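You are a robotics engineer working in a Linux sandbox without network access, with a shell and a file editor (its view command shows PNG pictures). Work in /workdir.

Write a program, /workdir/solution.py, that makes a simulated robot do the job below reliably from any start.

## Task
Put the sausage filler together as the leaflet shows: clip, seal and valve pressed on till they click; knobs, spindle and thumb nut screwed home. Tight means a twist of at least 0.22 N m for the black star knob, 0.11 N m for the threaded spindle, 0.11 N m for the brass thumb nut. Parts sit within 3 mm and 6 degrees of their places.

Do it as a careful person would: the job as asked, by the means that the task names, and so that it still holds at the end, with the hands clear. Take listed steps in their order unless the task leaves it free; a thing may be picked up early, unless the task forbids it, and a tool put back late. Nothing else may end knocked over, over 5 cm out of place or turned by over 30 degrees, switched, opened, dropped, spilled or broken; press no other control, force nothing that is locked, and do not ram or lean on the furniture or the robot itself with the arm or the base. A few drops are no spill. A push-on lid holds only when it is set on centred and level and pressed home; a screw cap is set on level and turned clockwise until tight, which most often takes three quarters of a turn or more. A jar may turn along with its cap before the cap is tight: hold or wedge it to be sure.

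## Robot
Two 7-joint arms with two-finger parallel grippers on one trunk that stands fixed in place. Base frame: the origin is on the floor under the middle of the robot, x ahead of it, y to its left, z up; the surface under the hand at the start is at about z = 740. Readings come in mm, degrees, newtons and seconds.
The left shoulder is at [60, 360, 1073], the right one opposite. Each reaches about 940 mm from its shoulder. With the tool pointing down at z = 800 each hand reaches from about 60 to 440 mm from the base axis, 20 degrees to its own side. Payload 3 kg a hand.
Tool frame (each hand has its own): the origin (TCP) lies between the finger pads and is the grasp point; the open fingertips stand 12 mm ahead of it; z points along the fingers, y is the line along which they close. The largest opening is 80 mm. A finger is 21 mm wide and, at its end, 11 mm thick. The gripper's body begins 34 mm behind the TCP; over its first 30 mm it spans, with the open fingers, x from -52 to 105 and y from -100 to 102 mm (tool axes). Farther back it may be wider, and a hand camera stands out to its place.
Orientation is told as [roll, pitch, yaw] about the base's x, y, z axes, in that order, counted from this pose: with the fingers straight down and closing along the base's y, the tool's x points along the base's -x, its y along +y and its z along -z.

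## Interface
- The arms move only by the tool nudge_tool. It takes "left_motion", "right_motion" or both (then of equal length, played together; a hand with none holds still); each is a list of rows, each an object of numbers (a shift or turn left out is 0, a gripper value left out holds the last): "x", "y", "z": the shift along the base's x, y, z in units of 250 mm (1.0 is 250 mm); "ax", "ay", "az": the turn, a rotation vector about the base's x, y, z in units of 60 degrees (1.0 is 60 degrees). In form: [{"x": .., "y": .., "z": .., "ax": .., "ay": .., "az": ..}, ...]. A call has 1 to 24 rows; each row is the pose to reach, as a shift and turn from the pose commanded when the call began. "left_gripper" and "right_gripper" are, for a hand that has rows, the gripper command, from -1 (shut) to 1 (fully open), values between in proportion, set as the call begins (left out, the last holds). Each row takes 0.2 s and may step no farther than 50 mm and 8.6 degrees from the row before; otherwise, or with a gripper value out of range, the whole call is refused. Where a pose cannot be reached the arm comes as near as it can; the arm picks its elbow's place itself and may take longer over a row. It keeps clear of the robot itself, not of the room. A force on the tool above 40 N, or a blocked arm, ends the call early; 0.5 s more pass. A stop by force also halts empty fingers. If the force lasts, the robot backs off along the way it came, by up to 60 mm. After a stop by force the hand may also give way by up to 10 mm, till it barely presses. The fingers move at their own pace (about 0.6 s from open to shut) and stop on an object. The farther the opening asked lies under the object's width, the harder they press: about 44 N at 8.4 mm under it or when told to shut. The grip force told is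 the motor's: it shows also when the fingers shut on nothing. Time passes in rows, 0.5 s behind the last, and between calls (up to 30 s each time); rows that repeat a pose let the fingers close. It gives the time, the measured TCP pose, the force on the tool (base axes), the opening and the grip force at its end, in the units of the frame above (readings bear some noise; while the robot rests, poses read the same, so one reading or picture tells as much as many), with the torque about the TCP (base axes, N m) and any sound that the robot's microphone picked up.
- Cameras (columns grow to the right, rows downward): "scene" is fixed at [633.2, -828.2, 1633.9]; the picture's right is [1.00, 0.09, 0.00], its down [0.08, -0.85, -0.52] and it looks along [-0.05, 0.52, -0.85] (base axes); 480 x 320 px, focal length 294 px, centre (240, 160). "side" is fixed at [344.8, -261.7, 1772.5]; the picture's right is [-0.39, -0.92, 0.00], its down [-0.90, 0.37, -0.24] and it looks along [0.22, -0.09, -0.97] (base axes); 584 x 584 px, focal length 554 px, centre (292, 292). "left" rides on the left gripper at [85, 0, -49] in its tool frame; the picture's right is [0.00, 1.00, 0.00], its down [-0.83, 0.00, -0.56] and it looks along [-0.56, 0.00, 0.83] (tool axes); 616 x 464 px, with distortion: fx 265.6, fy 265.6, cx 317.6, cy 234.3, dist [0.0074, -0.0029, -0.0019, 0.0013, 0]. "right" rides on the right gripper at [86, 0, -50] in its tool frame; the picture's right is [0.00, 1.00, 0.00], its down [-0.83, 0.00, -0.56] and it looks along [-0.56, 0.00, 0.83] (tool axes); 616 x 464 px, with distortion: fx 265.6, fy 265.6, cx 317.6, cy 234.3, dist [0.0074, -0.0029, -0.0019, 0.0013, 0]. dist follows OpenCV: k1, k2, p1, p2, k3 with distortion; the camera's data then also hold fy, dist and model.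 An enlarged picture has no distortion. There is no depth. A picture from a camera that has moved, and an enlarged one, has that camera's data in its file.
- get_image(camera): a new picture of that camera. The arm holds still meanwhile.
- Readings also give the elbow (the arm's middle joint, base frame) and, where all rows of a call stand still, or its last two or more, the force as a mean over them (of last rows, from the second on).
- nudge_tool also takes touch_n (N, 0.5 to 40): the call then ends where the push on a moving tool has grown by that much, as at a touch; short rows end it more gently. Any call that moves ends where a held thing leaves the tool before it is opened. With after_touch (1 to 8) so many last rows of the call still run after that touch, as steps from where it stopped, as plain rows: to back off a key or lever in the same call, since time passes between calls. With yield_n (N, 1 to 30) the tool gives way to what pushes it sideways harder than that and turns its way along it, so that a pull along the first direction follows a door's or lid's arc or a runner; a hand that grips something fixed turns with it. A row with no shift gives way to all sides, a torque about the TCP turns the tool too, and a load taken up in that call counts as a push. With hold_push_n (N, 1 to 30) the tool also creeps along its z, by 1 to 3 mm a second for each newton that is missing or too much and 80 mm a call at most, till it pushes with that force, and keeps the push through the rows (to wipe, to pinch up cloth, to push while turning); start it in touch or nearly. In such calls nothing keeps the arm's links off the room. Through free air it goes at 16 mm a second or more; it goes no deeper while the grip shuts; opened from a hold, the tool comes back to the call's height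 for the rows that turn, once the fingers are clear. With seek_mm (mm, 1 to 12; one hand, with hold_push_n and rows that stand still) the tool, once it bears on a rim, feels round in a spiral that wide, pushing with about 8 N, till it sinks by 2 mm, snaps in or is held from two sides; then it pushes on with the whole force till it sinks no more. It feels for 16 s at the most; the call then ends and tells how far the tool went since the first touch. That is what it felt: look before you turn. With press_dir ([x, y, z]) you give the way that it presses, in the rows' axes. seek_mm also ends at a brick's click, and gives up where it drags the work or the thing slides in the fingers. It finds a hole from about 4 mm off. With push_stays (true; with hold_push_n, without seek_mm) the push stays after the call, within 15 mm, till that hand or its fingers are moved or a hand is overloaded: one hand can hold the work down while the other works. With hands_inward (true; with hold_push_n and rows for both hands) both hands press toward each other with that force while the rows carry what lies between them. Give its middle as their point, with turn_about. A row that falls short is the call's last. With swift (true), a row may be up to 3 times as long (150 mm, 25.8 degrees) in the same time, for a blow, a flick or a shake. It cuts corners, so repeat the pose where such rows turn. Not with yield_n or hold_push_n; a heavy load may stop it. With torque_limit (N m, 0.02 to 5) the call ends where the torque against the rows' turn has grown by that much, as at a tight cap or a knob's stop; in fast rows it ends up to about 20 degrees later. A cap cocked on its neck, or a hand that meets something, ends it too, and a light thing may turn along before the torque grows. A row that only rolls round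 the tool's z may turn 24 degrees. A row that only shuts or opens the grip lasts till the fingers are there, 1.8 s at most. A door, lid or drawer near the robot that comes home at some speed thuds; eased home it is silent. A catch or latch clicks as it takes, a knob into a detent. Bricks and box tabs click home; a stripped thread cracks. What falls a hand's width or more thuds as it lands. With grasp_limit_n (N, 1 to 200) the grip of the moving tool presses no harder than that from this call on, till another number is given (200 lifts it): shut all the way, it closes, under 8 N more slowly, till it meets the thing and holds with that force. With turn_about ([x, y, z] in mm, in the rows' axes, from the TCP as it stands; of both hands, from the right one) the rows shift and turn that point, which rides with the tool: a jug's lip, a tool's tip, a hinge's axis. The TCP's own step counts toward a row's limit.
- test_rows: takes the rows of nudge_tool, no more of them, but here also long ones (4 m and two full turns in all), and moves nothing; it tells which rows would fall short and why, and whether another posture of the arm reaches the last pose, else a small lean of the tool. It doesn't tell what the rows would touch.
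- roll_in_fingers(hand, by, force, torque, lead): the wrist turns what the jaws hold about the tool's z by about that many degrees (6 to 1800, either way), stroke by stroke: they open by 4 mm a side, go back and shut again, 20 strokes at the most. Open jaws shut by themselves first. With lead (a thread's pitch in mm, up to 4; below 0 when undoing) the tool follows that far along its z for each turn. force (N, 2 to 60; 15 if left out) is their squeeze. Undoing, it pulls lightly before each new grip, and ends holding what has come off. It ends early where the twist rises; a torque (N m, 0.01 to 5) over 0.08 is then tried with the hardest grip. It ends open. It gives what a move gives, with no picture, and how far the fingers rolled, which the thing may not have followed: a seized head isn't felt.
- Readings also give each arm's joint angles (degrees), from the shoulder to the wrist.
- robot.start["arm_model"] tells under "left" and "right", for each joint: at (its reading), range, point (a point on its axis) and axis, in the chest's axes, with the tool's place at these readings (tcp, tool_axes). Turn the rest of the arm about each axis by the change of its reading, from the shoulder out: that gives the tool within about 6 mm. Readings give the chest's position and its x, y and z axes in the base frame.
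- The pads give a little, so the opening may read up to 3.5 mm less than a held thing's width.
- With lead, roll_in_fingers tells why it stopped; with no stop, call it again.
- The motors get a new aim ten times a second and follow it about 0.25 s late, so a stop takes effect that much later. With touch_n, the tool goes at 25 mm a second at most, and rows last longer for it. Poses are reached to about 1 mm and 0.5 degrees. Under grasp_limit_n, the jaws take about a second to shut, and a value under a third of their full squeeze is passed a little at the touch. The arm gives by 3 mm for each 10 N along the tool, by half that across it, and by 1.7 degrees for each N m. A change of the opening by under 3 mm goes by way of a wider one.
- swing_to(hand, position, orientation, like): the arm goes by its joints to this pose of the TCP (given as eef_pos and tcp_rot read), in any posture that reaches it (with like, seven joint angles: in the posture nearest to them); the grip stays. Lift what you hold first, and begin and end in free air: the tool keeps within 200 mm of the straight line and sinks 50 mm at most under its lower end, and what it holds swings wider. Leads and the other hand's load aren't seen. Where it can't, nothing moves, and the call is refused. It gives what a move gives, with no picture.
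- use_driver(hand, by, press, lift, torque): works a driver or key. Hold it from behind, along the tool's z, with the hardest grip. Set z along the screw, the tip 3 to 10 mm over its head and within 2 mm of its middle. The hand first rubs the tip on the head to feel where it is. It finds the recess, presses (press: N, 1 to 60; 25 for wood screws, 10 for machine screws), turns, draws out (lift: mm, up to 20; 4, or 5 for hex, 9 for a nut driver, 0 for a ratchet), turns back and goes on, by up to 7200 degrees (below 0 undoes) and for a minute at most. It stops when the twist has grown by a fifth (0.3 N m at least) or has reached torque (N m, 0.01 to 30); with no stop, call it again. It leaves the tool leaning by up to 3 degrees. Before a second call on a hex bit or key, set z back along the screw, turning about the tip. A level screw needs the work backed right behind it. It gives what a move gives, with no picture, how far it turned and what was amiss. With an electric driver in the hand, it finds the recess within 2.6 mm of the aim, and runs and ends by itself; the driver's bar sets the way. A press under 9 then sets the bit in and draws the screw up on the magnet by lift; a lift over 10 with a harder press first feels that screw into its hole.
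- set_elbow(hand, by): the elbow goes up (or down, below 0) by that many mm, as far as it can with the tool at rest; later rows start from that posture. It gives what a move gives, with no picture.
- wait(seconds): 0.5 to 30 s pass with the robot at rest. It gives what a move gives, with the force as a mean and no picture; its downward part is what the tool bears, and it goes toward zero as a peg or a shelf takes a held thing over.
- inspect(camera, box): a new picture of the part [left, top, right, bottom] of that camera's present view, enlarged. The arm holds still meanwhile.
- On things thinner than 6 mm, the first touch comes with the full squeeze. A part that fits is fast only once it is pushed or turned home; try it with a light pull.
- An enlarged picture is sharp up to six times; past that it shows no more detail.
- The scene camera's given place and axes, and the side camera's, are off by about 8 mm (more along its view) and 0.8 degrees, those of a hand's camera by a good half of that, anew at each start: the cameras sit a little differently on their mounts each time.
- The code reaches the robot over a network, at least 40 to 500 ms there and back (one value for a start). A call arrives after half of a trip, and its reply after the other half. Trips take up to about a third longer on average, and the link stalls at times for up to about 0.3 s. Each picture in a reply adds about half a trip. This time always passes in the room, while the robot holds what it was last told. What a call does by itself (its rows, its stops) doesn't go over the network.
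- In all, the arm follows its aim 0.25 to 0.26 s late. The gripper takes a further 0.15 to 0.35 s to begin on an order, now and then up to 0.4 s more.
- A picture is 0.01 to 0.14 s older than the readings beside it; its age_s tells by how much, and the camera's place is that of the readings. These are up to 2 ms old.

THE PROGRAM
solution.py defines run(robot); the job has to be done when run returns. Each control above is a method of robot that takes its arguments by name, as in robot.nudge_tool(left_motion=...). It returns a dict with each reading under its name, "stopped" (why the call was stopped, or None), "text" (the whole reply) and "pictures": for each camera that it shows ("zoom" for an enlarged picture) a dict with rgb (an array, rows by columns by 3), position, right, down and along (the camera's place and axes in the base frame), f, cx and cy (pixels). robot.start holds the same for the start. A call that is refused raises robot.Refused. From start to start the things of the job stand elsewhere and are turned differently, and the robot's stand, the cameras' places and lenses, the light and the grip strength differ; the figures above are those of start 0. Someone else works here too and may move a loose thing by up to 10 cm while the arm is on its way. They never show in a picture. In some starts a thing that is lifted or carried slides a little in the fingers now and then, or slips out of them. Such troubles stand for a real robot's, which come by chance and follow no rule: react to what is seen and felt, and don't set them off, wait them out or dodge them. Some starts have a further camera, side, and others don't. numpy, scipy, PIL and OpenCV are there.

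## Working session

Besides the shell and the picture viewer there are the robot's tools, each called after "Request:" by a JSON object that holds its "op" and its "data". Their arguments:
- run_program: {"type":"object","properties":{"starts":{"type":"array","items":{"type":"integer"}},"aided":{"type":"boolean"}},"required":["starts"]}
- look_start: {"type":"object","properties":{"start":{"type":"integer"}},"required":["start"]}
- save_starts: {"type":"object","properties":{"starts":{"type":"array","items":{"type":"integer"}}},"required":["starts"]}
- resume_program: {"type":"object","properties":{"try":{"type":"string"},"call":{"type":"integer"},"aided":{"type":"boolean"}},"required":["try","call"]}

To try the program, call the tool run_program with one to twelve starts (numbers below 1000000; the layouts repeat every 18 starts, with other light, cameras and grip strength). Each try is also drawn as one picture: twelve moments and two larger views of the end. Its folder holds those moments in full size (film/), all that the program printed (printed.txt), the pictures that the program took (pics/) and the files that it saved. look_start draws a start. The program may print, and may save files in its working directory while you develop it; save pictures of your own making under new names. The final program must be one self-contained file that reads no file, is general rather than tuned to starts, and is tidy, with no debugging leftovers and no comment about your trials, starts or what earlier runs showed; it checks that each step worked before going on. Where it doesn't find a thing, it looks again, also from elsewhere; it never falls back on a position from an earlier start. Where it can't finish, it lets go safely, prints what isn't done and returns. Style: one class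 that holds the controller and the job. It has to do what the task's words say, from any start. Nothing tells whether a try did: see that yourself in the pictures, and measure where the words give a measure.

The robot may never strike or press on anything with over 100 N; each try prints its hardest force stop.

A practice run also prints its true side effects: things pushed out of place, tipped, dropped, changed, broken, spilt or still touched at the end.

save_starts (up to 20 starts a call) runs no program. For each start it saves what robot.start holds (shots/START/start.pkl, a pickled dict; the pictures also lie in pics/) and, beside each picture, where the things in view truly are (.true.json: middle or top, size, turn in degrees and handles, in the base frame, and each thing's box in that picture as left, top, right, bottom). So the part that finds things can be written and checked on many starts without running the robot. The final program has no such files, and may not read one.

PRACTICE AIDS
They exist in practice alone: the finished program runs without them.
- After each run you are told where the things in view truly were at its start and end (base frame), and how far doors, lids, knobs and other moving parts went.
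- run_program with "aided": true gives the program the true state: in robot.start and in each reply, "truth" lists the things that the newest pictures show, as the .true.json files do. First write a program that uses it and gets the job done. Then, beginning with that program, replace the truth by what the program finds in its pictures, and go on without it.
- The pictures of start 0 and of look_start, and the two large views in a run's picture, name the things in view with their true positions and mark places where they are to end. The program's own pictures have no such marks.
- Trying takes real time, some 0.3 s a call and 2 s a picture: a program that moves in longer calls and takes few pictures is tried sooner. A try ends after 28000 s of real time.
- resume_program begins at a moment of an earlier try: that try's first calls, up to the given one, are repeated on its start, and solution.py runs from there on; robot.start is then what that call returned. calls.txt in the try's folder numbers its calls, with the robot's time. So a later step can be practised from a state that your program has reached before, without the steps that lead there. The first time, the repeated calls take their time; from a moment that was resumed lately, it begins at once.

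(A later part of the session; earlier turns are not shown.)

Request:
{"op": "run_program", "data": {"starts": [22,33,20,28,36,37,39,41], "aided": true}}

```text
start 22: the program ran to its end; ended at 1651 s after 849 calls; force stops 0; side effects: none; picture: runs/034_start22/film.png
truly, at the start (base frame, mm): green filler base middle [655.0, -136.0, 819.0], turned -92.0 degrees; filled steel barrel middle [626.0, 86.0, 790.0], turned -161.0 degrees; white nozzle middle [480.0, -177.0, 754.0], turned 98.0 degrees; white piston middle [357.0, 84.0, 760.0], turned -1.0 degrees; green bridge bar middle [378.0, -417.0, 747.0], turned -114.0 degrees; crank middle [598.0, -563.0, 762.0], turned -27.0 degrees; red nozzle clip middle [719.0, -334.0, 764.0], turned 108.0 degrees; orange seal ring middle [460.0, 133.0, 744.0], turned 25.0 degrees; blue air valve middle [522.0, -314.0, 781.0], turned -108.0 degrees; black star knob middle [426.0, -73.0, 753.0], turned -1.0 degrees; black star knob middle [518.0, -53.0, 753.0], turned -99.0 degrees; threaded spindle middle [571.0, -331.0, 803.0], turned -108.0 degrees; brass thumb nut middle [405.0, -256.0, 751.0], turned -111.0 degrees; black crown knob middle [498.0, 315.0, 753.0], turned -90.0 degrees; three-armed crown middle [403.0, 285.0, 749.0], turned -90.0 degrees; spindle block middle [551.0, -324.0, 757.0], turned -108.0 degrees
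truly, at the end (base frame, mm): green filler base middle [655.0, -136.0, 819.0], turned -92.0 degrees; filled steel barrel middle [637.0, -136.0, 810.0], turned -91.0 degrees; white nozzle middle [555.0, -134.0, 781.0], turned -77.0 degrees; white piston middle [650.0, -137.0, 850.0], turned -152.0 degrees; green bridge bar middle [649.0, -136.0, 881.0], turned -92.0 degrees; crank middle [648.0, -167.0, 988.0], turned -93.0 degrees; red nozzle clip middle [584.0, -134.0, 792.0], turned -91.0 degrees; orange seal ring middle [650.0, -137.0, 841.0], turned 23.0 degrees; blue air valve middle [630.0, -148.0, 852.0], turned 165.0 degrees; black star knob middle [652.0, -61.0, 901.0], turned -177.0 degrees; black star knob middle [647.0, -210.0, 901.0], turned 122.0 degrees; threaded spindle middle [649.0, -136.0, 929.0], turned -2.0 degrees; brass thumb nut middle [649.0, -136.0, 989.0], turned -68.0 degrees; carrot round middle [395.0, 724.0, 761.0], turned -53.0 degrees; carrot round middle [473.0, 730.0, 761.0], turned 21.0 degrees; squash round middle [473.0, 655.0, 761.0], turned 21.0 degrees
Trying again, since the bridge slipped out of the fingers.
The filler is put together.

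start 33: the program ran to its end; ended at 2293 s after 1059 calls; force stops 0; side effects: none; picture: runs/034_start33/film.png
truly, at the start (base frame, mm): green filler base middle [679.0, -178.0, 819.0], turned 2.0 degrees; filled steel barrel middle [729.0, 60.0, 790.0], turned -146.0 degrees; white nozzle middle [438.0, -213.0, 754.0], turned 95.0 degrees; white piston middle [520.0, 95.0, 760.0], turned -87.0 degrees; green bridge bar middle [617.0, -488.0, 747.0], turned 97.0 degrees; crank middle [497.0, -244.0, 762.0], turned 86.0 degrees; red nozzle clip middle [437.0, 60.0, 764.0], turned -19.0 degrees; orange seal ring middle [499.0, -76.0, 744.0], turned -67.0 degrees; blue air valve middle [691.0, -460.0, 781.0], turned -80.0 degrees; black star knob middle [473.0, -532.0, 753.0], turned 140.0 degrees; black star knob middle [756.0, -316.0, 753.0], turned -53.0 degrees; threaded spindle middle [742.0, -451.0, 803.0], turned -80.0 degrees; brass thumb nut middle [630.0, -359.0, 751.0], turned 52.0 degrees; black crown knob middle [598.0, 315.0, 753.0], turned -90.0 degrees; three-armed crown middle [503.0, 285.0, 749.0], turned -90.0 degrees; spindle block middle [720.0, -455.0, 757.0], turned -80.0 degrees
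truly, at the end (base frame, mm): green filler base middle [679.0, -179.0, 819.0], turned 1.0 degrees; filled steel barrel middle [680.0, -199.0, 810.0], turned 0.0 degrees; white nozzle middle [680.0, -281.0, 781.0], turned 172.0 degrees; white piston middle [680.0, -187.0, 850.0], turned -58.0 degrees; green bridge bar middle [680.0, -185.0, 881.0], turned -179.0 degrees; crank middle [712.0, -183.0, 988.0], turned 3.0 degrees; red nozzle clip middle [680.0, -252.0, 792.0], turned 0.0 degrees; orange seal ring middle [680.0, -187.0, 841.0], turned -51.0 degrees; blue air valve middle [692.0, -206.0, 852.0], turned -92.0 degrees; black star knob middle [605.0, -186.0, 901.0], turned -144.0 degrees; black star knob middle [754.0, -183.0, 901.0], turned -85.0 degrees; threaded spindle middle [680.0, -185.0, 929.0], turned -177.0 degrees; brass thumb nut middle [680.0, -185.0, 990.0], turned -80.0 degrees; blue dripping dish middle [90.0, -673.0, 754.0], turned -180.0 degrees; rotisserie middle [-60.0, -838.0, 807.0], turned -180.0 degrees; steel skewer middle [478.0, 495.0, 823.0], turned -90.0 degrees
Trying again, since the barrel did not stay where it was set down.
Trying again, since the bridge is not where it was.
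The filler is put together.

start 20: the program ran to its end; ended at 1805 s after 915 calls; force stops 0; side effects: none; picture: runs/034_start20/film.png
truly, at the start (base frame, mm): green filler base middle [768.0, -214.0, 819.0], turned 6.0 degrees; filled steel barrel middle [547.0, 134.0, 790.0], turned 124.0 degrees; white nozzle middle [509.0, -75.0, 754.0], turned 60.0 degrees; white piston middle [788.0, 48.0, 760.0], turned 144.0 degrees; green bridge bar middle [615.0, -445.0, 747.0], turned -104.0 degrees; crank middle [512.0, -293.0, 762.0], turned -104.0 degrees; red nozzle clip middle [600.0, -208.0, 764.0], turned -31.0 degrees; orange seal ring middle [618.0, -38.0, 744.0], turned -31.0 degrees; blue air valve middle [816.0, -390.0, 781.0], turned -100.0 degrees; black star knob middle [641.0, -592.0, 753.0], turned 145.0 degrees; black star knob middle [709.0, -394.0, 753.0], turned 158.0 degrees; threaded spindle middle [867.0, -399.0, 803.0], turned -100.0 degrees; brass thumb nut middle [810.0, -496.0, 751.0], turned -141.0 degrees; three-armed crown middle [553.0, 285.0, 749.0], turned -90.0 degrees
truly, at the end (base frame, mm): green filler base middle [756.0, -213.0, 819.0], turned -28.0 degrees; filled steel barrel middle [748.0, -230.0, 810.0], turned -30.0 degrees; white nozzle middle [707.0, -301.0, 781.0], turned 137.0 degrees; white piston middle [755.0, -220.0, 850.0], turned -92.0 degrees; green bridge bar middle [754.0, -218.0, 881.0], turned -28.0 degrees; crank middle [782.0, -232.0, 988.0], turned -28.0 degrees; red nozzle clip middle [721.0, -276.0, 792.0], turned -30.0 degrees; orange seal ring middle [755.0, -220.0, 841.0], turned -35.0 degrees; blue air valve middle [754.0, -242.0, 852.0], turned -124.0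 degrees; black star knob middle [688.0, -183.0, 901.0], turned -113.0 degrees; black star knob middle [820.0, -254.0, 901.0], turned -52.0 degrees; threaded spindle middle [754.0, -218.0, 929.0], turned 62.0 degrees; brass thumb nut middle [754.0, -218.0, 989.0], turned -66.0 degrees; blue dripping dish middle [140.0, -673.0, 754.0], turned -180.0 degrees; rotisserie middle [-10.0, -838.0, 807.0], turned -180.0 degrees
Trying again, since the piston is not where it was.
The filler is put together.

start 28: the program ran to its end; ended at 1457 s after 738 calls; force stops 0; side effects: none; picture: runs/034_start28/film.png
truly, at the start (base frame, mm): green filler base middle [581.0, -138.0, 819.0], turned -3.0 degrees; filled steel barrel middle [619.0, -3.0, 790.0], turned 70.0 degrees; white nozzle middle [341.0, -226.0, 754.0], turned 81.0 degrees; white piston middle [479.0, 136.0, 760.0], turned 173.0 degrees; green bridge bar middle [608.0, -538.0, 747.0], turned 161.0 degrees; crank middle [411.0, -400.0, 762.0], turned 35.0 degrees; red nozzle clip middle [533.0, -252.0, 764.0], turned 31.0 degrees; orange seal ring middle [339.0, 9.0, 744.0], turned 157.0 degrees; blue air valve middle [614.0, -390.0, 781.0], turned -120.0 degrees; black star knob middle [346.0, -586.0, 753.0], turned 131.0 degrees; black star knob middle [411.0, -189.0, 753.0], turned -24.0 degrees; threaded spindle middle [659.0, -416.0, 803.0], turned -120.0 degrees; brass thumb nut middle [453.0, -242.0, 751.0], turned -8.0 degrees; spindle block middle [640.0, -405.0, 757.0], turned -120.0 degrees; three-armed crown middle [353.0, 235.0, 749.0], turned -90.0 degrees; black crown knob middle [448.0, 265.0, 753.0], turned -90.0 degrees
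truly, at the end (base frame, mm): green filler base middle [581.0, -138.0, 819.0], turned -3.0 degrees; filled steel barrel middle [581.0, -156.0, 810.0], turned -5.0 degrees; white nozzle middle [575.0, -238.0, 781.0], turned 73.0 degrees; white piston middle [582.0, -143.0, 850.0], turned -56.0 degrees; green bridge bar middle [582.0, -144.0, 881.0], turned 177.0 degrees; crank middle [411.0, -400.0, 762.0], turned 35.0 degrees; red nozzle clip middle [577.0, -209.0, 792.0], turned -3.0 degrees; orange seal ring middle [582.0, -143.0, 841.0], turned 161.0 degrees; blue air valve middle [595.0, -162.0, 852.0], turned -102.0 degrees; black star knob middle [346.0, -586.0, 753.0], turned 131.0 degrees; black star knob middle [450.0, -17.0, 753.0], turned -8.0 degrees; threaded spindle middle [659.0, -416.0, 803.0], turned -120.0 degrees; brass thumb nut middle [453.0, -242.0, 751.0], turned -8.0 degrees; carrot round middle [345.0, 674.0, 761.0], turned -53.0 degrees; squash round middle [345.0, 599.0, 761.0], turned -90.0 degrees; carrot round middle [423.0, 680.0, 761.0], turned 21.0 degrees
Trying again, since the knob 1 slipped out of the fingers.
Trying again, since the knob 1 slipped out of the fingers.
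Trying again, since there is no way to take the knob 1.
Trying again, since there is no way to take the knob 1.
Trying again, since there is no way to take the knob 1.
Trying again, since there is no way to take the knob 1.
Trying again, since there is no way to take the knob 1.
Trying again, since there is no way to take the knob 1.
Giving up, since there is no way to take the knob 1. Not done: knob 1, knob 2, spindle, crank, nut

start 36: the program ran to its end; ended at 1586 s after 856 calls; force stops 0; side effects: none; picture: runs/034_start36/film.png
truly, at the start (base frame, mm): green filler base middle [733.0, -249.0, 819.0], turned 123.0 degrees; filled steel barrel middle [674.0, 2.0, 790.0], turned 55.0 degrees; white nozzle middle [459.0, -122.0, 754.0], turned 86.0 degrees; white piston middle [543.0, -32.0, 760.0], turned 107.0 degrees; green bridge bar middle [566.0, -485.0, 747.0], turned -94.0 degrees; crank middle [565.0, -129.0, 762.0], turned 148.0 degrees; red nozzle clip middle [651.0, -690.0, 764.0], turned 53.0 degrees; orange seal ring middle [527.0, -238.0, 744.0], turned -3.0 degrees; blue air valve middle [699.0, -477.0, 781.0], turned -73.0 degrees; black star knob middle [479.0, -369.0, 753.0], turned 171.0 degrees; black star knob middle [476.0, -437.0, 753.0], turned 156.0 degrees; threaded spindle middle [749.0, -461.0, 803.0], turned -73.0 degrees; brass thumb nut middle [636.0, -548.0, 751.0], turned -14.0 degrees; three-armed crown middle [503.0, 185.0, 749.0], turned -90.0 degrees; black crown knob middle [598.0, 215.0, 753.0], turned -90.0 degrees; steel skewer middle [478.0, 305.0, 823.0], turned -90.0 degrees
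truly, at the end (base frame, mm): green filler base middle [693.0, -342.0, 819.0], turned -167.0 degrees; filled steel barrel middle [689.0, -325.0, 810.0], turned -167.0 degrees; white nozzle middle [670.0, -245.0, 781.0], turned -15.0 degrees; white piston middle [691.0, -338.0, 850.0], turned 132.0 degrees; green bridge bar middle [692.0, -337.0, 881.0], turned -167.0 degrees; crank middle [661.0, -345.0, 988.0], turned -167.0 degrees; red nozzle clip middle [677.0, -273.0, 792.0], turned -166.0 degrees; orange seal ring middle [691.0, -338.0, 841.0], turned 24.0 degrees; blue air valve middle [676.0, -321.0, 852.0], turned 42.0 degrees; black star knob middle [765.0, -320.0, 901.0], turned -70.0 degrees; black star knob middle [619.0, -354.0, 901.0], turned -133.0 degrees; threaded spindle middle [692.0, -337.0, 929.0], turned 13.0 degrees; brass thumb nut middle [692.0, -337.0, 989.0], turned 86.0 degrees; blue dripping dish middle [90.0, -773.0, 754.0], turned -180.0 degrees
The filler is put together.

start 37: the program ran to its end; ended at 2096 s after 1151 calls; force stops 0; side effects: none; picture: runs/034_start37/film.png
truly, at the start (base frame, mm): green filler base middle [653.0, -188.0, 819.0], turned -90.0 degrees; filled steel barrel middle [652.0, -5.0, 790.0], turned 91.0 degrees; white nozzle middle [438.0, -302.0, 754.0], turned 113.0 degrees; white piston middle [464.0, -33.0, 760.0], turned -129.0 degrees; green bridge bar middle [702.0, -555.0, 747.0], turned 34.0 degrees; crank middle [511.0, -166.0, 762.0], turned -69.0 degrees; red nozzle clip middle [533.0, -286.0, 764.0], turned -115.0 degrees; orange seal ring middle [668.0, 155.0, 744.0], turned 148.0 degrees; blue air valve middle [559.0, -390.0, 781.0], turned -67.0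 degrees; black star knob middle [431.0, -401.0, 753.0], turned 155.0 degrees; black star knob middle [768.0, -433.0, 753.0], turned -156.0 degrees; threaded spindle middle [607.0, -370.0, 803.0], turned -67.0 degrees; brass thumb nut middle [567.0, -524.0, 751.0], turned -103.0 degrees; sausage filler leaflet middle [872.0, -146.0, 873.0], turned -86.0 degrees; spindle block middle [587.0, -378.0, 757.0], turned -67.0 degrees; black crown knob middle [548.0, 265.0, 753.0], turned -90.0 degrees
truly, at the end (base frame, mm): green filler base middle [653.0, -188.0, 819.0], turned -90.0 degrees; filled steel barrel middle [635.0, -188.0, 810.0], turned -91.0 degrees; white nozzle middle [553.0, -188.0, 781.0], turned 6.0 degrees; white piston middle [648.0, -189.0, 850.0], turned -151.0 degrees; green bridge bar middle [647.0, -189.0, 881.0], turned 90.0 degrees; crank middle [528.0, -725.0, 762.0], turned -69.0 degrees; red nozzle clip middle [582.0, -188.0, 792.0], turned -91.0 degrees; orange seal ring middle [648.0, -189.0, 841.0], turned -167.0 degrees; blue air valve middle [628.0, -200.0, 852.0], turned 163.0 degrees; black star knob middle [647.0, -263.0, 901.0], turned -127.0 degrees; black star knob middle [648.0, -113.0, 901.0], turned -58.0 degrees; threaded spindle middle [528.0, -30.0, 750.0], turned 60.0 degrees; brass thumb nut middle [567.0, -524.0, 751.0], turned -103.0 degrees; black crown knob middle [548.0, 265.0, 753.0], turned -90.0 degrees; sausage filler leaflet middle [872.0, -146.0, 873.0], turned -86.0 degrees; three-armed crown middle [453.0, 235.0, 749.0], turned -90.0 degrees
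Trying again, since the bridge slipped out of the fingers.
Trying again, since the spindle does not go in.
Trying again, since the spindle slipped out of the fingers.
Traceback (most recent call last):
  File "solution.py", line 26, in run
    try: j.run()
         ~~~~~^^
  File "/workdir/job.py", line 2005, in run
    self.attempt(self.mount, name)
    ~~~~~~~~~~~~^^^^^^^^^^^^^^^^^^
  File "/workdir/dev.py", line 96, in attempt
    return FillerJob.attempt(s,logged,*a)
           ~~~~~~~~~~~~~~~~~^^^^^^^^^^^^^
  File "/workdir/job.py", line 1986, in attempt
    self.recover()
    ~~~~~~~~~~~~^^
  File "/workdir/dev.py", line 98, in recover
    try: FillerJob.recover(s)
         ~~~~~~~~~~~~~~~~~^^^
  File "/workdir/job.py", line 1979, in recover
    self.search_table(name, self.at[name][:3, 3])
    ~~~~~~~~~~~~~~~~~^^^^^^^^^^^^^^^^^^^^^^^^^^^^
  File "/workdir/dev.py", line 90, in search_table
    def search_table(s,name,*a): s.say('SEARCH',name); return FillerJob.search_table(s,name,*a)
                                                              ~~~~~~~~~~~~~~~~~~~~~~^^^^^^^^^^^
  File "/workdir/job.py", line 1227, in search_table
    found = self.find(name, views)
  File "/workdir/job.py", line 1177, in find
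    found = self.identify(name, views, self.top & (cv2.dilate(taken, disc(4)) == 0))
  File "/workdir/job.py", line 1165, in identify
    seen = sightings(views, patches, self.table, allowed, 5 if "knob" in name else 3)
  File "/workdir/job.py", line 598, in sightings
    around = 0.5 * colour_map(views, "grey", table)[0] - 0.7 * maps[0]
                                                               ~~~~^^^
IndexError: list index out of range

start 39: the program ran to its end; ended at 1527 s after 823 calls; force stops 0; side effects: none; picture: runs/034_start39/film.png
truly, at the start (base frame, mm): green filler base middle [671.0, 47.0, 819.0], turned -104.0 degrees; filled steel barrel middle [516.0, -242.0, 790.0], turned 128.0 degrees; white nozzle middle [397.0, -234.0, 754.0], turned 90.0 degrees; white piston middle [422.0, 152.0, 760.0], turned -160.0 degrees; green bridge bar middle [449.0, -462.0, 747.0], turned 174.0 degrees; crank middle [673.0, -483.0, 762.0], turned 168.0 degrees; red nozzle clip middle [499.0, -353.0, 764.0], turned 170.0 degrees; orange seal ring middle [467.0, 37.0, 744.0], turned 48.0 degrees; blue air valve middle [592.0, -394.0, 781.0], turned -103.0 degrees; black star knob middle [477.0, -121.0, 753.0], turned 94.0 degrees; black star knob middle [628.0, -315.0, 753.0], turned -177.0 degrees; threaded spindle middle [643.0, -405.0, 803.0], turned -103.0 degrees; brass thumb nut middle [664.0, -238.0, 751.0], turned -7.0 degrees; spindle block middle [621.0, -400.0, 757.0], turned -103.0 degrees; black crown knob middle [548.0, 315.0, 753.0], turned -90.0 degrees; three-armed crown middle [453.0, 285.0, 749.0], turned -90.0 degrees
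truly, at the end (base frame, mm): green filler base middle [671.0, 47.0, 819.0], turned -104.0 degrees; filled steel barrel middle [655.0, 51.0, 810.0], turned -104.0 degrees; white nozzle middle [575.0, 71.0, 781.0], turned -90.0 degrees; white piston middle [668.0, 48.0, 850.0], turned -165.0 degrees; green bridge bar middle [666.0, 49.0, 881.0], turned -104.0 degrees; crank middle [658.0, 18.0, 988.0], turned -104.0 degrees; red nozzle clip middle [603.0, 64.0, 792.0], turned -104.0 degrees; orange seal ring middle [668.0, 48.0, 841.0], turned 63.0 degrees; blue air valve middle [646.0, 42.0, 852.0], turned 148.0 degrees; black star knob middle [685.0, 121.0, 901.0], turned -128.0 degrees; black star knob middle [647.0, -25.0, 901.0], turned -10.0 degrees; threaded spindle middle [666.0, 49.0, 929.0], turned 166.0 degrees; brass thumb nut middle [666.0, 49.0, 989.0], turned 6.0 degrees; steel skewer middle [428.0, 495.0, 823.0], turned -90.0 degrees; squash round middle [445.0, 650.0, 761.0], turned -90.0 degrees; blue dripping dish middle [40.0, -673.0, 754.0], turned -180.0 degrees
The filler is put together.

start 41: the program ran to its end; ended at 4480 s after 1767 calls; force stops 0; side effects: none; picture: runs/034_start41/film.png
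truly, at the start (base frame, mm): green filler base middle [725.0, -126.0, 819.0], turned 84.0 degrees; filled steel barrel middle [766.0, 104.0, 790.0], turned 92.0 degrees; white nozzle middle [435.0, -149.0, 754.0], turned 88.0 degrees; white piston middle [580.0, 132.0, 760.0], turned -86.0 degrees; green bridge bar middle [714.0, -533.0, 747.0], turned -81.0 degrees; crank middle [596.0, -294.0, 762.0], turned 89.0 degrees; red nozzle clip middle [687.0, -317.0, 764.0], turned 5.0 degrees; orange seal ring middle [558.0, -15.0, 744.0], turned 16.0 degrees; blue air valve middle [747.0, -316.0, 781.0], turned -77.0 degrees; black star knob middle [520.0, -178.0, 753.0], turned -6.0 degrees; black star knob middle [475.0, -605.0, 753.0], turned -19.0 degrees; threaded spindle middle [798.0, -304.0, 803.0], turned -77.0 degrees; brass thumb nut middle [500.0, -406.0, 751.0], turned -6.0 degrees; three-armed crown middle [503.0, 285.0, 749.0], turned -90.0 degrees; spindle block middle [776.0, -309.0, 757.0], turned -77.0 degrees; steel skewer middle [478.0, 405.0, 823.0], turned -90.0 degrees
truly, at the end (base frame, mm): green filler base middle [725.0, -126.0, 819.0], turned 84.0 degrees; filled steel barrel middle [589.0, -650.0, 776.0], turned 8.0 degrees; white nozzle middle [435.0, -149.0, 754.0], turned 88.0 degrees; white piston middle [580.0, 132.0, 760.0], turned -86.0 degrees; green bridge bar middle [715.0, -533.0, 747.0], turned -81.0 degrees; crank middle [596.0, -294.0, 762.0], turned 89.0 degrees; red nozzle clip middle [693.0, -316.0, 764.0], turned 6.0 degrees; orange seal ring middle [558.0, -15.0, 744.0], turned 16.0 degrees; blue air valve middle [748.0, -316.0, 781.0], turned -79.0 degrees; black star knob middle [520.0, -178.0, 753.0],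 turned -6.0 degrees; black star knob middle [475.0, -605.0, 753.0], turned -19.0 degrees; threaded spindle middle [802.0, -304.0, 803.0], turned -77.0 degrees; brass thumb nut middle [500.0, -406.0, 751.0], turned -6.0 degrees; sausage filler leaflet middle [969.0, -147.0, 873.0], turned -89.0 degrees; spindle block middle [777.0, -309.0, 757.0], turned -77.0 degrees; black crown knob middle [598.0, 315.0, 753.0], turned -90.0 degrees
Trying again, since the hand met something.
Trying again, since the barrel is not to be seen.
Trying again, since the barrel is not to be seen.
Trying again, since the barrel is not to be seen.
Trying again, since the barrel is not to be seen.
Trying again, since the barrel is not to be seen.
Trying again, since the barrel is not to be seen.
Giving up, since the barrel is not to be seen. Not done: barrel, nozzle, clip, piston, seal, valve, bridge, knob 1, knob 2, spindle, crank, nut
Trying again, since the barrel did not stay where it was set down.
Trying again, since the barrel is not to be seen.
Trying again, since the barrel is not to be seen.
Trying again, since the barrel is not to be seen.
Trying again, since the barrel is not to be seen.
Trying again, since the barrel is not to be seen.
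Trying again, since the barrel is not to be seen.
The hand is not clear, since the barrel is not to be seen.
```

```bash
cd /workdir && ls && cp -r src src_v4 && python rep.py 034 | head -150
```

```text
__pycache__
a.txt
b.txt
build.sh
corr.pkl
data.py
dev.py
devlib.py
dims.py
dry.py
dump.py
e1.py
e2.py
e3.py
e4.py
e5.py
ed.py
exp.py
h.png
handov.py
job.py
last.sh
lay.py
lay0.pkl
lay1.pkl
lay10.pkl
lay11.pkl
lay12.pkl
lay13.pkl
lay14.pkl
lay15.pkl
lay16.pkl
lay17.pkl
lay2.pkl
lay3.pkl
lay4.pkl
lay5.pkl
lay6.pkl
lay7.pkl
lay8.pkl
lay9.pkl
lying.pkl
m.png
m1.png
m2.png
m3.png
m4.png
map.py
mk.py
mk2.py
mont.py
ov
pics
rep.py
runs
sec.sh
shots
sol_full.py
sol_survey.py
sol_topple.py
solution.py
sq.sh
src
src_v1
src_v2
src_v3
start0
t1.py
t10.py
t11.py
t2.py
t3.py
t4.py
t5.py
t6.py
t7.py
t8.py
t9.py
t_base.py
t_cal.py
t_cal2.py
t_grip.py
t_he.py
t_pad.py
t_rep.py
tune.py
vis.py
034_start20 | lay  sd ~3/28 !!75:laying the barrel did not stay where it was set down!! Sbarrel | lay  !!100:laying not in sight where it was: bridge!! Sbridge Snut | barr pv pv + r0.6/.95 | nozz + r-0.3/.68 | clip + | pist !!285:the piston is not where it was!! Spiston + r0.7/.95 | seal + | valv + | brid + r0.8/.74 | knob1 + r0.5/.99 | knob2 x + r0.4/.99 | spin + r11.3/.83 r1.1/.79 | cran + r0.9/.87 | nut x ~1/4 + r5.1/.91 r-0.3/.94 [915 1805s] real 1478.916838169098 cpu 101.94773143
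034_start22 | lay  !!46:laying the barrel is not where it was!! Sbarrel | lay  sd Snut | barr + r0.4/.90 | nozz ~3/0 x + r0.2/.89 | clip ~4/3 + | pist + r0.8/.97 | seal + | valv + | brid !!392:the bridge slipped out of the fingers!! Sbridge + r0.3/.72 | knob1 + r0.7/.98 | knob2 + r0.2/.98 | spin + r11.2/.87 r0.6/.90 | cran + r1.1/.67 | nut sd ~5/4 + r-0.2/.92 [849 1651s] real 1277.6518695354462 cpu 83.565267521
034_start28 | lay  ~3/5 sd !!76:laying the barrel did not stay where it was set down!! Sbarrel | lay 1 sd Sknob 1 | barr ~7/4 sd !!170:the knob 1 slipped out of the fingers!! Sknob 1 sd + r0.2/.89 | nozz + r0.3/.92 | clip + | pist + r0.7/.92 | seal + | valv + | brid + r0.4/.74 | knob1 ~6/11 ~6/15 x x x x x x x x ~2/4 x x x !!694:the knob 1 slipped out of the fingers!! rNone/.18 Sknob 1 !!730:there is no way to take the knob 1!! !!731:there is no way to take the knob 1!! !!732:there is no way to take the knob 1!! !!733:there is no way to take the knob 1!! !!734:there is no way to take the knob 1!! !!735:there is no way to take the knob 1!! !!736:there is no way to take the knob 1!! [738 1457s] real 1063.934264421463 cpu 105.185084794
034_start33 | lay  sd ~3/28 !!58:laying the hand met something!! sd ~1/5 !!79:the barrel did not stay where it was set down!! Sbarrel sd ~0/23 !!170:laying the barrel did not stay where it was set down!! Sbarrel | lay  sd Snut | barr sd + r1.0/.94 | nozz sd + r-0.8/.82 | clip + | pist LEFT sd + r1.1/.95 | seal + | valv x + | brid !!635:the bridge is not where it was!! Sbridge + r1.0/.72 | knob1 + r0.5/.99 | knob2 + r1.3/.97 | spin + r11.7/.85 r0.7/.89 | cran + r2.0/.84 | nut + r0.6/.92 [1059 2292s] real 1660.0392608642578 cpu 140.976512948
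034_start36 | lay  sd ~3/26 !!74:laying the barrel did not stay where it was set down!! Sbarrel | lay  sd Sclip | barr pv ~3/5 + r0.5/.82 | nozz + r-0.9/.88 | clip sd + | pist + r0.6/.93 | seal + | valv + | brid + r0.4/.70 | knob1 + r0.7/.98 | knob2 + r0.8/.95 | spin + r0.9/.85 | cran + r1.8/.83 | nut + r1.2/.90 [856 1586s] real 1287.3116703033447 cpu 100.469410392
034_start37 | lay  sd ~3/31 !!77:laying the barrel did not stay where it was set down!! Sbarrel | lay  sd Sclip | barr sd ~11/22 sd ~10/14 + r1.0/.89 | nozz + r-0.4/.76 | clip sd sd + | pist + r0.7/.95 | seal sd + | valv + | brid !!709:the bridge slipped out of the fingers!! Sbridge x ~4/0 + r-0.1/.71 | knob1 + r0.8/.00 | knob2 + r0.5/.98 | spin x x x x x x x x x x x x x x x x !!1113:the spindle does not go in!! sd !!1138:the spindle slipped out of the fingers!! Sspindle [1151 2096s] real 1767.4613106250763 cpu 230.628018124
034_start39 | lay  sd ~4/27 !!72:laying the barrel did not stay where it was set down!! Sbarrel | lay 1 sd Sknob 1 | barr + r0.4/.90 | nozz + r-0.0/.98 | clip + | pist + r0.6/.92 | seal + | valv + | brid + r0.3/.74 | knob1 sd + r0.5/.97 | knob2 + r0.5/.97 | spin + r0.5/.86 | cran + r1.6/.81 | nut + r0.5/.93 [823 1527s] real 1224.1330835819244 cpu 90.965906328
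034_start41 | lay  sd ~4/27 !!56:laying the hand met something!! sd ~6/18 !!61:the hand met something!! Sbarrel !!119:the barrel is not to be seen!! Sbarrel !!182:the barrel is not to be seen!! Sbarrel !!243:the barrel is not to be seen!! Sbarrel !!306:the barrel is not to be seen!! Sbarrel !!369:the barrel is not to be seen!! Sbarrel !!433:the barrel is not to be seen!! Sbarrel !!496:the barrel is not to be seen!! sd !!515:the barrel did not stay where it was set down!! Sbarrel !!699:IN RECOVERY the barrel is not to be seen!! Sbarrel !!889:IN RECOVERY the barrel is not to be seen!! Sbarrel !!1062:IN RECOVERY the barrel is not to be seen!! Sbarrel !!1254:IN RECOVERY the barrel is not to be seen!! Sbarrel !!1430:IN RECOVERY the barrel is not to be seen!! Sbarrel !!1585:IN RECOVERY the barrel is not to be seen!! Sbarrel !!1767:IN RECOVERY the barrel is not to be seen!! [1767 4479s] real 2928.0495710372925 cpu 803.023610841
```

```bash
cd /workdir && cat src/a_geometry.py src/b_shapes.py src/c_parts.py
```

```text
"""Puts the sausage filler together in the order of its leaflet.

Every part is found by fitting its known shape to pictures of the hand cameras.  Lengths are in mm and
angles in degrees; a pose is a 4 x 4 matrix in the robot's base frame unless said otherwise.
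"""
import heapq
import itertools
from contextlib import contextmanager
from types import SimpleNamespace as Record

import cv2
import numpy as np
from numpy.linalg import inv, norm
from scipy.spatial import ConvexHull
from scipy.spatial.transform import Rotation

cv2.setNumThreads(1)


# ---------------------------------------------------------------------------------------------- poses

def pose(place=(0, 0, 0), turn=(0, 0, 0)):
    T = np.eye(4)
    T[:3, :3] = Rotation.from_rotvec(turn, degrees=True).as_matrix()
    T[:3, 3] = place
    return T


def shift(x=0.0, y=0.0, z=0.0):
    T = np.eye(4)
    T[:3, 3] = x, y, z
    return T


def spin(angle):
    return pose(turn=(0, 0, angle))


def pitch(angle):
    return pose(turn=(0, angle, 0))


def apply(T, points):
    return np.asarray(points, float) @ T[:3, :3].T + T[:3, 3]


def turn_of(T):
    return Rotation.from_matrix(T[:3, :3]).as_rotvec(degrees=True)


def wrap(angle):
    return (angle + 180) % 360 - 180


def yaw_of(T):
    """The share of a pose's rotation that goes about z."""
    return np.degrees(np.arctan2(T[1, 0] - T[0, 1], T[0, 0] + T[1, 1]))


def tilt_of(T):
    return np.degrees(np.arccos(np.clip(T[2, 2], -1, 1)))


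def bearing(vector):
    return np.degrees(np.arctan2(vector[1], vector[0]))


def gap(A, B):
    return norm(A[:3, 3] - B[:3, 3])


def angle_between(A, B):
    return norm(turn_of(A @ inv(B)))


def lattice(*axes):
    return np.stack(np.meshgrid(*axes, indexing="ij"), -1).reshape(-1, len(axes)).astype(float)


def span(low, high, step):
    return np.linspace(low, high, int(np.ceil((high - low) / step)) + 1)


UP = np.array([0.0, 0.0, 1.0])
DOWN = pitch(180)  # the tool with its fingers straight down


# --------------------------------------------------------------------------------------------- shapes

def loft(rings, closed=False):
    """A skin over rings of points, each counter-clockwise, listed from the bottom up the outside."""
    rings = np.asarray(rings, float)
    count, n, _ = rings.shape
    vertices, faces = rings.reshape(-1, 3), []
    j = np.arange(n)
    k = (j + 1) % n
    for i in range(count if closed else count - 1):
        a, b = i * n, (i + 1) % count * n
        faces += [np.c_[a + j, a + k, b + k], np.c_[a + j, b + k, b + j]]
    if not closed:
        vertices = np.vstack([vertices, rings[0].mean(0), rings[-1].mean(0)])
        top, hub = (count - 1) * n, np.full(n, count * n)
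        faces += [np.c_[k, j, hub], np.c_[top + j, top + k, hub + 1]]
    return vertices, np.vstack(faces)


def lathe(profile, at=np.eye(4), closed=False, lobes=0.0):
    """A turned piece from its (radius, height) profile; lobes is the relative depth of six dents."""
    n = 36 if lobes or max(r for r, _ in profile) > 20 else 20
    a = np.arange(n) * 2 * np.pi / n
    scale = (1 + 3.3 / n ** 2) * (1 - lobes * (1 + np.cos(6 * a)) / 2)
    rings = [np.c_[r * scale * np.cos(a), r * scale * np.sin(a), np.full(n, z)] for r, z in profile]
    vertices, faces = loft(rings, closed)
    return apply(at, vertices), faces


def rod(radius, low, high, at=np.eye(4), bevel=0.0):
    top = [(radius, high - bevel), (radius - bevel, high)] if bevel else [(radius, high)]
    return lathe([(radius, low)] + top, at)


def tube(outer, inner, low, high, at=np.eye(4)):
    return lathe([(outer, low), (outer, high), (inner, high), (inner, low)], at, closed=True)


def oblong(xs, ys, z):
    (x0, x1), (y0, y1) = sorted(xs), sorted(ys)
    return [(x0, y0, z), (x1, y0, z), (x1, y1, z), (x0, y1, z)]


def square(half, z):
    return oblong((-half, half), (-half, half), z)


def box(xs, ys, zs):
    return loft([oblong(xs, ys, z) for z in zs])


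def solid(*pieces):
    """A rigid shape made of closed pieces, with its faces, its edges and a cloud of points on them."""
    starts = np.cumsum([0] + [len(v) for v, _ in pieces])
    vertices = np.vstack([v for v, _ in pieces])
    faces = np.vstack([f + start for (_, f), start in zip(pieces, starts)])
    corners = vertices[faces]
    normals = np.cross(corners[:, 1] - corners[:, 0], corners[:, 2] - corners[:, 0])
    normals /= norm(normals, axis=1, keepdims=True).clip(1e-12)
    halves = np.sort(np.concatenate([faces[:, [0, 1]], faces[:, [1, 2]], faces[:, [2, 0]]]), axis=1)
    order = np.lexsort(halves.T)
    edges, sides = halves[order[::2]], (order % len(faces)).reshape(-1, 2)
    cloud = np.vstack([np.linspace(a, b, int(norm(b - a) / 6) + 2) for a, b in vertices[edges]])
    cloud = cloud[np.unique(np.round(cloud / 6), axis=0, return_index=True)[1]]
    bend = (normals[sides[:, 0]] * normals[sides[:, 1]]).sum(1)
    real = bend < 0.99999
    return Record(pieces=[v for v, _ in pieces], vertices=vertices, faces=faces, normals=normals, cloud=cloud,
                  levels=(normals * corners[:, 0]).sum(1), edges=edges[real], sides=sides[real],
                  sharp=bend[real] < 0.5)


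def rested(shape, T):
    """A shape turned as at T, with its middle over the origin and its lowest point at that level."""
    points = apply(T, shape.vertices)
    return shift(*-(points.min(0) + points.max(0))[:2] / 2, -points[:, 2].min()) @ T


def postures(shape, turned):
    """The ways in which a shape can lie on something level.  turned: it looks the same all round its z."""
    planes, middle, found = ConvexHull(shape.vertices).equations, shape.cloud.mean(0), []
    heights = -planes @ (*middle, 1)
    feet = middle + heights[:, None] * planes[:, :3]
    stable = (feet @ planes[:, :3].T + planes[:, 3]).max(1) < 0.8
    for down in planes[stable][heights[stable].argsort(), :3]:
        T = pitch(np.degrees(np.arccos(-down[2].clip(-1, 1)))) @ spin(0 if turned else -bearing(down))
        if all(T[2, :3] @ other[2, :3] < (0.98 if turned else 0.9) for other in found):
            found.append(rested(shape, T))
    return found


OUTLET = pose((0, 0, 21.5), (90, 0, 0))  # the barrel's outlet, with z pointing out of it
FLANGE = 66.0                            # from the barrel's axis to the face of its flange
POST = 75.0                              # from the base's middle to each post
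HOLE = 22.5                              # from the piston's axis to the valve's hole
SIDES = (1, -1)
CRANK_ARM = (loft([square(12, 0), square(12, 13.5), square(5.4, 13.5), square(5.4, 0)], closed=True),
             box((12, 76), (-8, 8), (0, 6)))
CRANK_HANDLE = lathe([(6.5, 6), (9.7, 18), (9.7, 43.5), (8.2, 45)], shift(66))
PLATE = loft([oblong((cut - 100, 100 - cut), (cut - 51, 62 - cut), z)
              for cut, z in ((1.6, 6.5), (0, 8.1), (0, 18.4), (1.6, 20))])
RING = loft([apply(spin(angle), [(41.7, 0, 19), (41.7, 0, 28), (48.2, 0, 28), (48.2, 0, 19)])
             for angle in span(-55, 235, 12)])

SHAPES = dict(
    base=solid(PLATE, RING, *[rod(6.9, 20, 134.3, shift(s * POST)) for s in SIDES],
               *[rod(3.9, 134.3, 157.8, shift(s * POST), 0.7) for s in SIDES],
               *[box((s * 14.6, s * 20.7), (-49.6, -43.2), (20, 48)) for s in SIDES]),
    barrel=solid(lathe([(40.5, 0), (40.5, 100), (37.7, 100), (37.7, 70)]), rod(13.2, 37, 61.8, OUTLET),
                 lathe([(16.8, 61.8), (16.8, FLANGE), (10.8, FLANGE), (10.8, 61.9)], OUTLET)),
    nozzle=solid(lathe([(8.7, -23), (10.2, -21), (10.2, 0)]), rod(16.8, 0, 5), lathe([(11.4, 5), (7.9, 80)])),
    clip=solid(box((-18.9, 18.9), (-9, 9), (32, 48)),
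               *[box((s * 14, s * 18.9), (t * 5.8, t * 9), (0, 32)) for s in SIDES for t in SIDES]),
    piston=solid(rod(36.7, 0, 6), rod(30.7, 6, 15, bevel=1.2), rod(11, 15, 40, bevel=0.5),
                 rod(3.1, 14.9, 15.1, shift(HOLE))),
    seal=solid(tube(36.7, 31.2, 0, 9)),
    valve=solid(rod(3, 0, 8), rod(6, 8, 30, bevel=0.6)),
    bridge=solid(tube(16.7, 6.5, 0, 14), *[tube(13.3, 4.6, 0, 14, shift(s * POST)) for s in SIDES],
                 *[box((s * 12, s * 67), (-10.3, 10.3), (0, 13.98)) for s in SIDES]),
    knob=solid(rod(8.5, 0, 12), lathe([(16.1, 12), (17.6, 13.5), (17.6, 24.5), (16.1, 26)], lobes=0.107)),
    spindle=solid(rod(6, 0, 79), rod(11.8, 79, 95.3), loft([square(5, 95.3), square(5, 103), square(3.5, 106)]),
                  rod(3, 106, 117.5, bevel=0.6)),
    crank=solid(*CRANK_ARM, CRANK_HANDLE),
    nut=solid(rod(8.3, 0, 13), rod(12, 13, 22, bevel=1.2)),
    block=solid(box((-25, 25), (-48, 48), (0, 34))))
LOOK_ALIKE = solid((SHAPES["knob"].vertices * (0.935, 0.935, 1), SHAPES["knob"].faces))  # another kit's knob

FINGER = solid(box((-10, 10), (-0.3, 16.5), (-7, 12)),
               loft([oblong((-12, 12), ys, z) for ys, z in (((8, 38), -45), ((17, 30), -25), ((7, 17.5), -7))]))
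PALM = solid(loft([oblong((-half, half), (-104, 104), z) for half, z in ((34, -100), (34, -52), (22, -35))]),
             rod(55, -260, -100))
CAMERA = (85.5, 0, -49.5)  # its place in the tool's frame


# ---------------------------------------------------------------------------------------------- parts

def part(shape, colours, parent=None, seat=None, **more):
    """What the job knows of a part.

    colours: the shapes by whose colour it is found.  parent, seat: its place in the leaflet.
    repeat: the turn about its z that leaves it looking the same, 0 if any does.  entry, stop: how far from
    its seat it first meets the filler and how far from it a light push leaves it; play: how much farther
    that may seem; press: the push in N that takes it home from there.  mark: the point that tells its turn.
    upright: it is seated with the tool straight down.  margin: the room that the fingers need at its seat.
    waist: where it can be squeezed from any side to stand it up.
    wiggle: the step by which other turns are tried if it does not go in.  sags: how it may tip in its seat.
    """
    colours = [(colours, SHAPES[shape])] if isinstance(colours, str) else colours
    usual = dict(repeat=360, rest=np.eye(4), stop=0, play=3.5, press=0, clicks=False, thread=None, mark=None,
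                 upright=False, margin=-1, waist=None, wiggle=0, sags=(0,))
    return Record(shape=SHAPES[shape], colours=colours, parent=parent, seat=seat, **{**usual, **more})


def grips(frame, turns, width, opening, leans=(0, 12, -12, 24, -24, 35, -35), low=False, **more):
    """The tool's poses on a part, with the jaws' width on it, their opening before and their release after.

    low: the part is so flat that a leaning tool must stand higher, to keep its fingertips off the table.
    handicap: how much worse it is than the usual grip.  seats: it is firm enough to seat the part.
    """
    usual = dict(width=width, opening=opening, release=width + 11, handicap=0, seats=True, turning=False)
    lifts = [low * (-apply(pitch(abs(lean)), (10.5, 0, -12))[2] - 12) for lean in leans]
    return [Record(pose=spin(a) @ frame @ shift(z=lift) @ spin(b) @ pitch(lean) @ DOWN, **{**usual, **more})
            for lean, lift in zip(leans, lifts) for a in turns for b in (0, 180)]


def waist(frame, turns, width, most=180):
    """A place at which the fingers can take a part while leaning by up to so many degrees from its z."""
    return Record(frame=frame, turns=turns, width=width, leans=range(-most, most + 1, 6))


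def thread(lead, limit, torque):
    """A thread's pitch, the twist in N m that ends running it down, and the twist that tightens it."""
    return Record(lead=lead, limit=limit, torque=torque)


HALF_ROUND, ALL_ROUND = range(0, 180, 15), range(0, 360, 15)
MAKESHIFT = dict(handicap=3, seats=False)
KNOB = dict(repeat=60, entry=10, stop=7, play=2.2, upright=True, thread=thread(1.25, 0.15, 0.38),
            waist=waist(shift(z=19), HALF_ROUND, 33.7),
            grips=grips(shift(z=22), (30, 90, 150), 33.7, 54, release=48)
            + grips(shift(z=22), (0, 60, 120), 33, 54, (0, 15, -15, 30, -30), **MAKESHIFT))
PARTS = {
    "base": part("base", "green", grips=grips(shift(z=129), (0, 45, 90, 135), 13.4, 34, (0, -12, -22))),
    "block": part("block", "wood"),
    "barrel": part(
        "barrel", [("meat", solid(rod(36, 70, 100)))], "base", shift(z=20), entry=22, mark=(0, -60, 30),
        waist=waist(shift(0, 38.5, 93), ALL_ROUND, 5, 48), grips=grips(shift(0, 39.1, 91), ALL_ROUND, 3.6, 24)),
    "nozzle": part(
        "nozzle", "white", "barrel", OUTLET @ shift(z=FLANGE), repeat=0, entry=23, play=2, press=7,
        rest=shift(z=16.7) @ pitch(96.8),
        grips=grips(shift(z=35) @ pitch(-90) @ shift(z=2.8), (0,), 19.3, 42, (0, -7, 12, -20, 25, -32), True)
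        + grips(shift(z=55) @ pitch(-90) @ shift(z=5), (0,), 17.5, 40, (-7, 12, -25), True, **MAKESHIFT)
        + grips(shift(z=-12) @ pitch(-90), (0,), 20, 42, (-7, 12, -25), **MAKESHIFT)),
    "clip": part(
        "clip", "red", "barrel", shift(0, -FLANGE, 8), repeat=180, entry=31, play=0.8, press=20, clicks=True,
        waist=waist(shift(z=38), (90,), 37.4), grips=grips(shift(z=42), (90,), 37.4, 56, (0, 18, -18, 25, -25, 33, -33))
        + grips(shift(z=42), (0,), 17.5, 38, **MAKESHIFT)),
    "piston": part(
        "piston", "white", "barrel", shift(z=70) @ spin(-60), entry=30, mark=(HOLE, 0, 15),
        waist=waist(shift(z=5), HALF_ROUND, 72.6), grips=grips(shift(z=34), HALF_ROUND, 20.6, 40)),
    "seal": part(
        "seal", "orange", "piston", shift(z=6), repeat=0, entry=24, stop=20, play=7, clicks=True, upright=True,
        margin=-5, grips=grips(shift(z=16), HALF_ROUND, 72.6, 80, (0,), release=80)
        + grips(shift(0, 34, 14), range(0, 360, 30), 5.2, 26, (0, 15, -15, 28, -28), **MAKESHIFT)),
    "valve": part(
        "valve", "blue", "piston", shift(HOLE, 0, 7), repeat=0, entry=8, play=0.8, press=20, clicks=True,
        margin=1, grips=grips(shift(2, 0, 36), ALL_ROUND, 10.5, 28, (0, 10, -10, 18, -18, 26, -26), release=17)),
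    "bridge": part(
        "bridge", "green", "base", shift(z=134), repeat=180, entry=24, wiggle=1.1, sags=(0, 8, -8),
        grips=grips(shift(z=14), (0,), 32.5, 54, low=True)
        + grips(shift(z=14), (18, -18), 32.5, 54, low=True, handicap=1)
        + grips(shift(32, 0, 14), (0, 180), 20, 42, low=True, handicap=2)
        + grips(shift(48, 0, 14), (0, 180), 20, 42, low=True, **MAKESHIFT)
        + [grip for a in (0, 25, -25)
           for grip in grips(shift(POST, 0, 14) @ spin(a), (0, 180), 26, 48, (0,), handicap=6, seats=False)]),
    "knob 1": part("knob", "black", "base", shift(POST, 0, 148), **KNOB),
    "knob 2": part("knob", "black", "base", shift(-POST, 0, 148), **KNOB),
    "spindle": part(
        "spindle", [], "base", shift(z=130), repeat=90, entry=18, stop=12, play=4.8, thread=thread(3, 0.08, 0.18),
        mark=(0, 0, 101), grips=grips(shift(z=91), HALF_ROUND, 22.7, 42, release=38)),
    "crank": part(
        "crank", [("white", solid(*CRANK_ARM)), ("black", solid(CRANK_HANDLE))], "spindle", shift(z=95.3),
        entry=23, wiggle=5, sags=(7,), waist=waist(shift(66, 0, 32) @ spin(90), (0,), 18.6, 60),
        grips=grips(shift(z=14), (0,), 23.4, 46, low=True)
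        + [grip for a in range(0, 180, 30) for grip in grips(shift(66, 0, 38) @ spin(a), (0,), 18.6, 40, **MAKESHIFT)]),
    "nut": part(
        "nut", "brass", "spindle", shift(z=108.7), repeat=0, entry=9, stop=6, play=2.2, upright=True,
        thread=thread(1, 0.08, 0.18), waist=waist(shift(z=17), HALF_ROUND, 24.1),
        grips=grips(shift(z=21), HALF_ROUND, 24.1, 42, release=38))}
STEPS = [name for name, spec in PARTS.items() if spec.parent]
IN_BLOCK = dict(valve=shift(0, -30, 26), spindle=shift(0, 22, 4))
```

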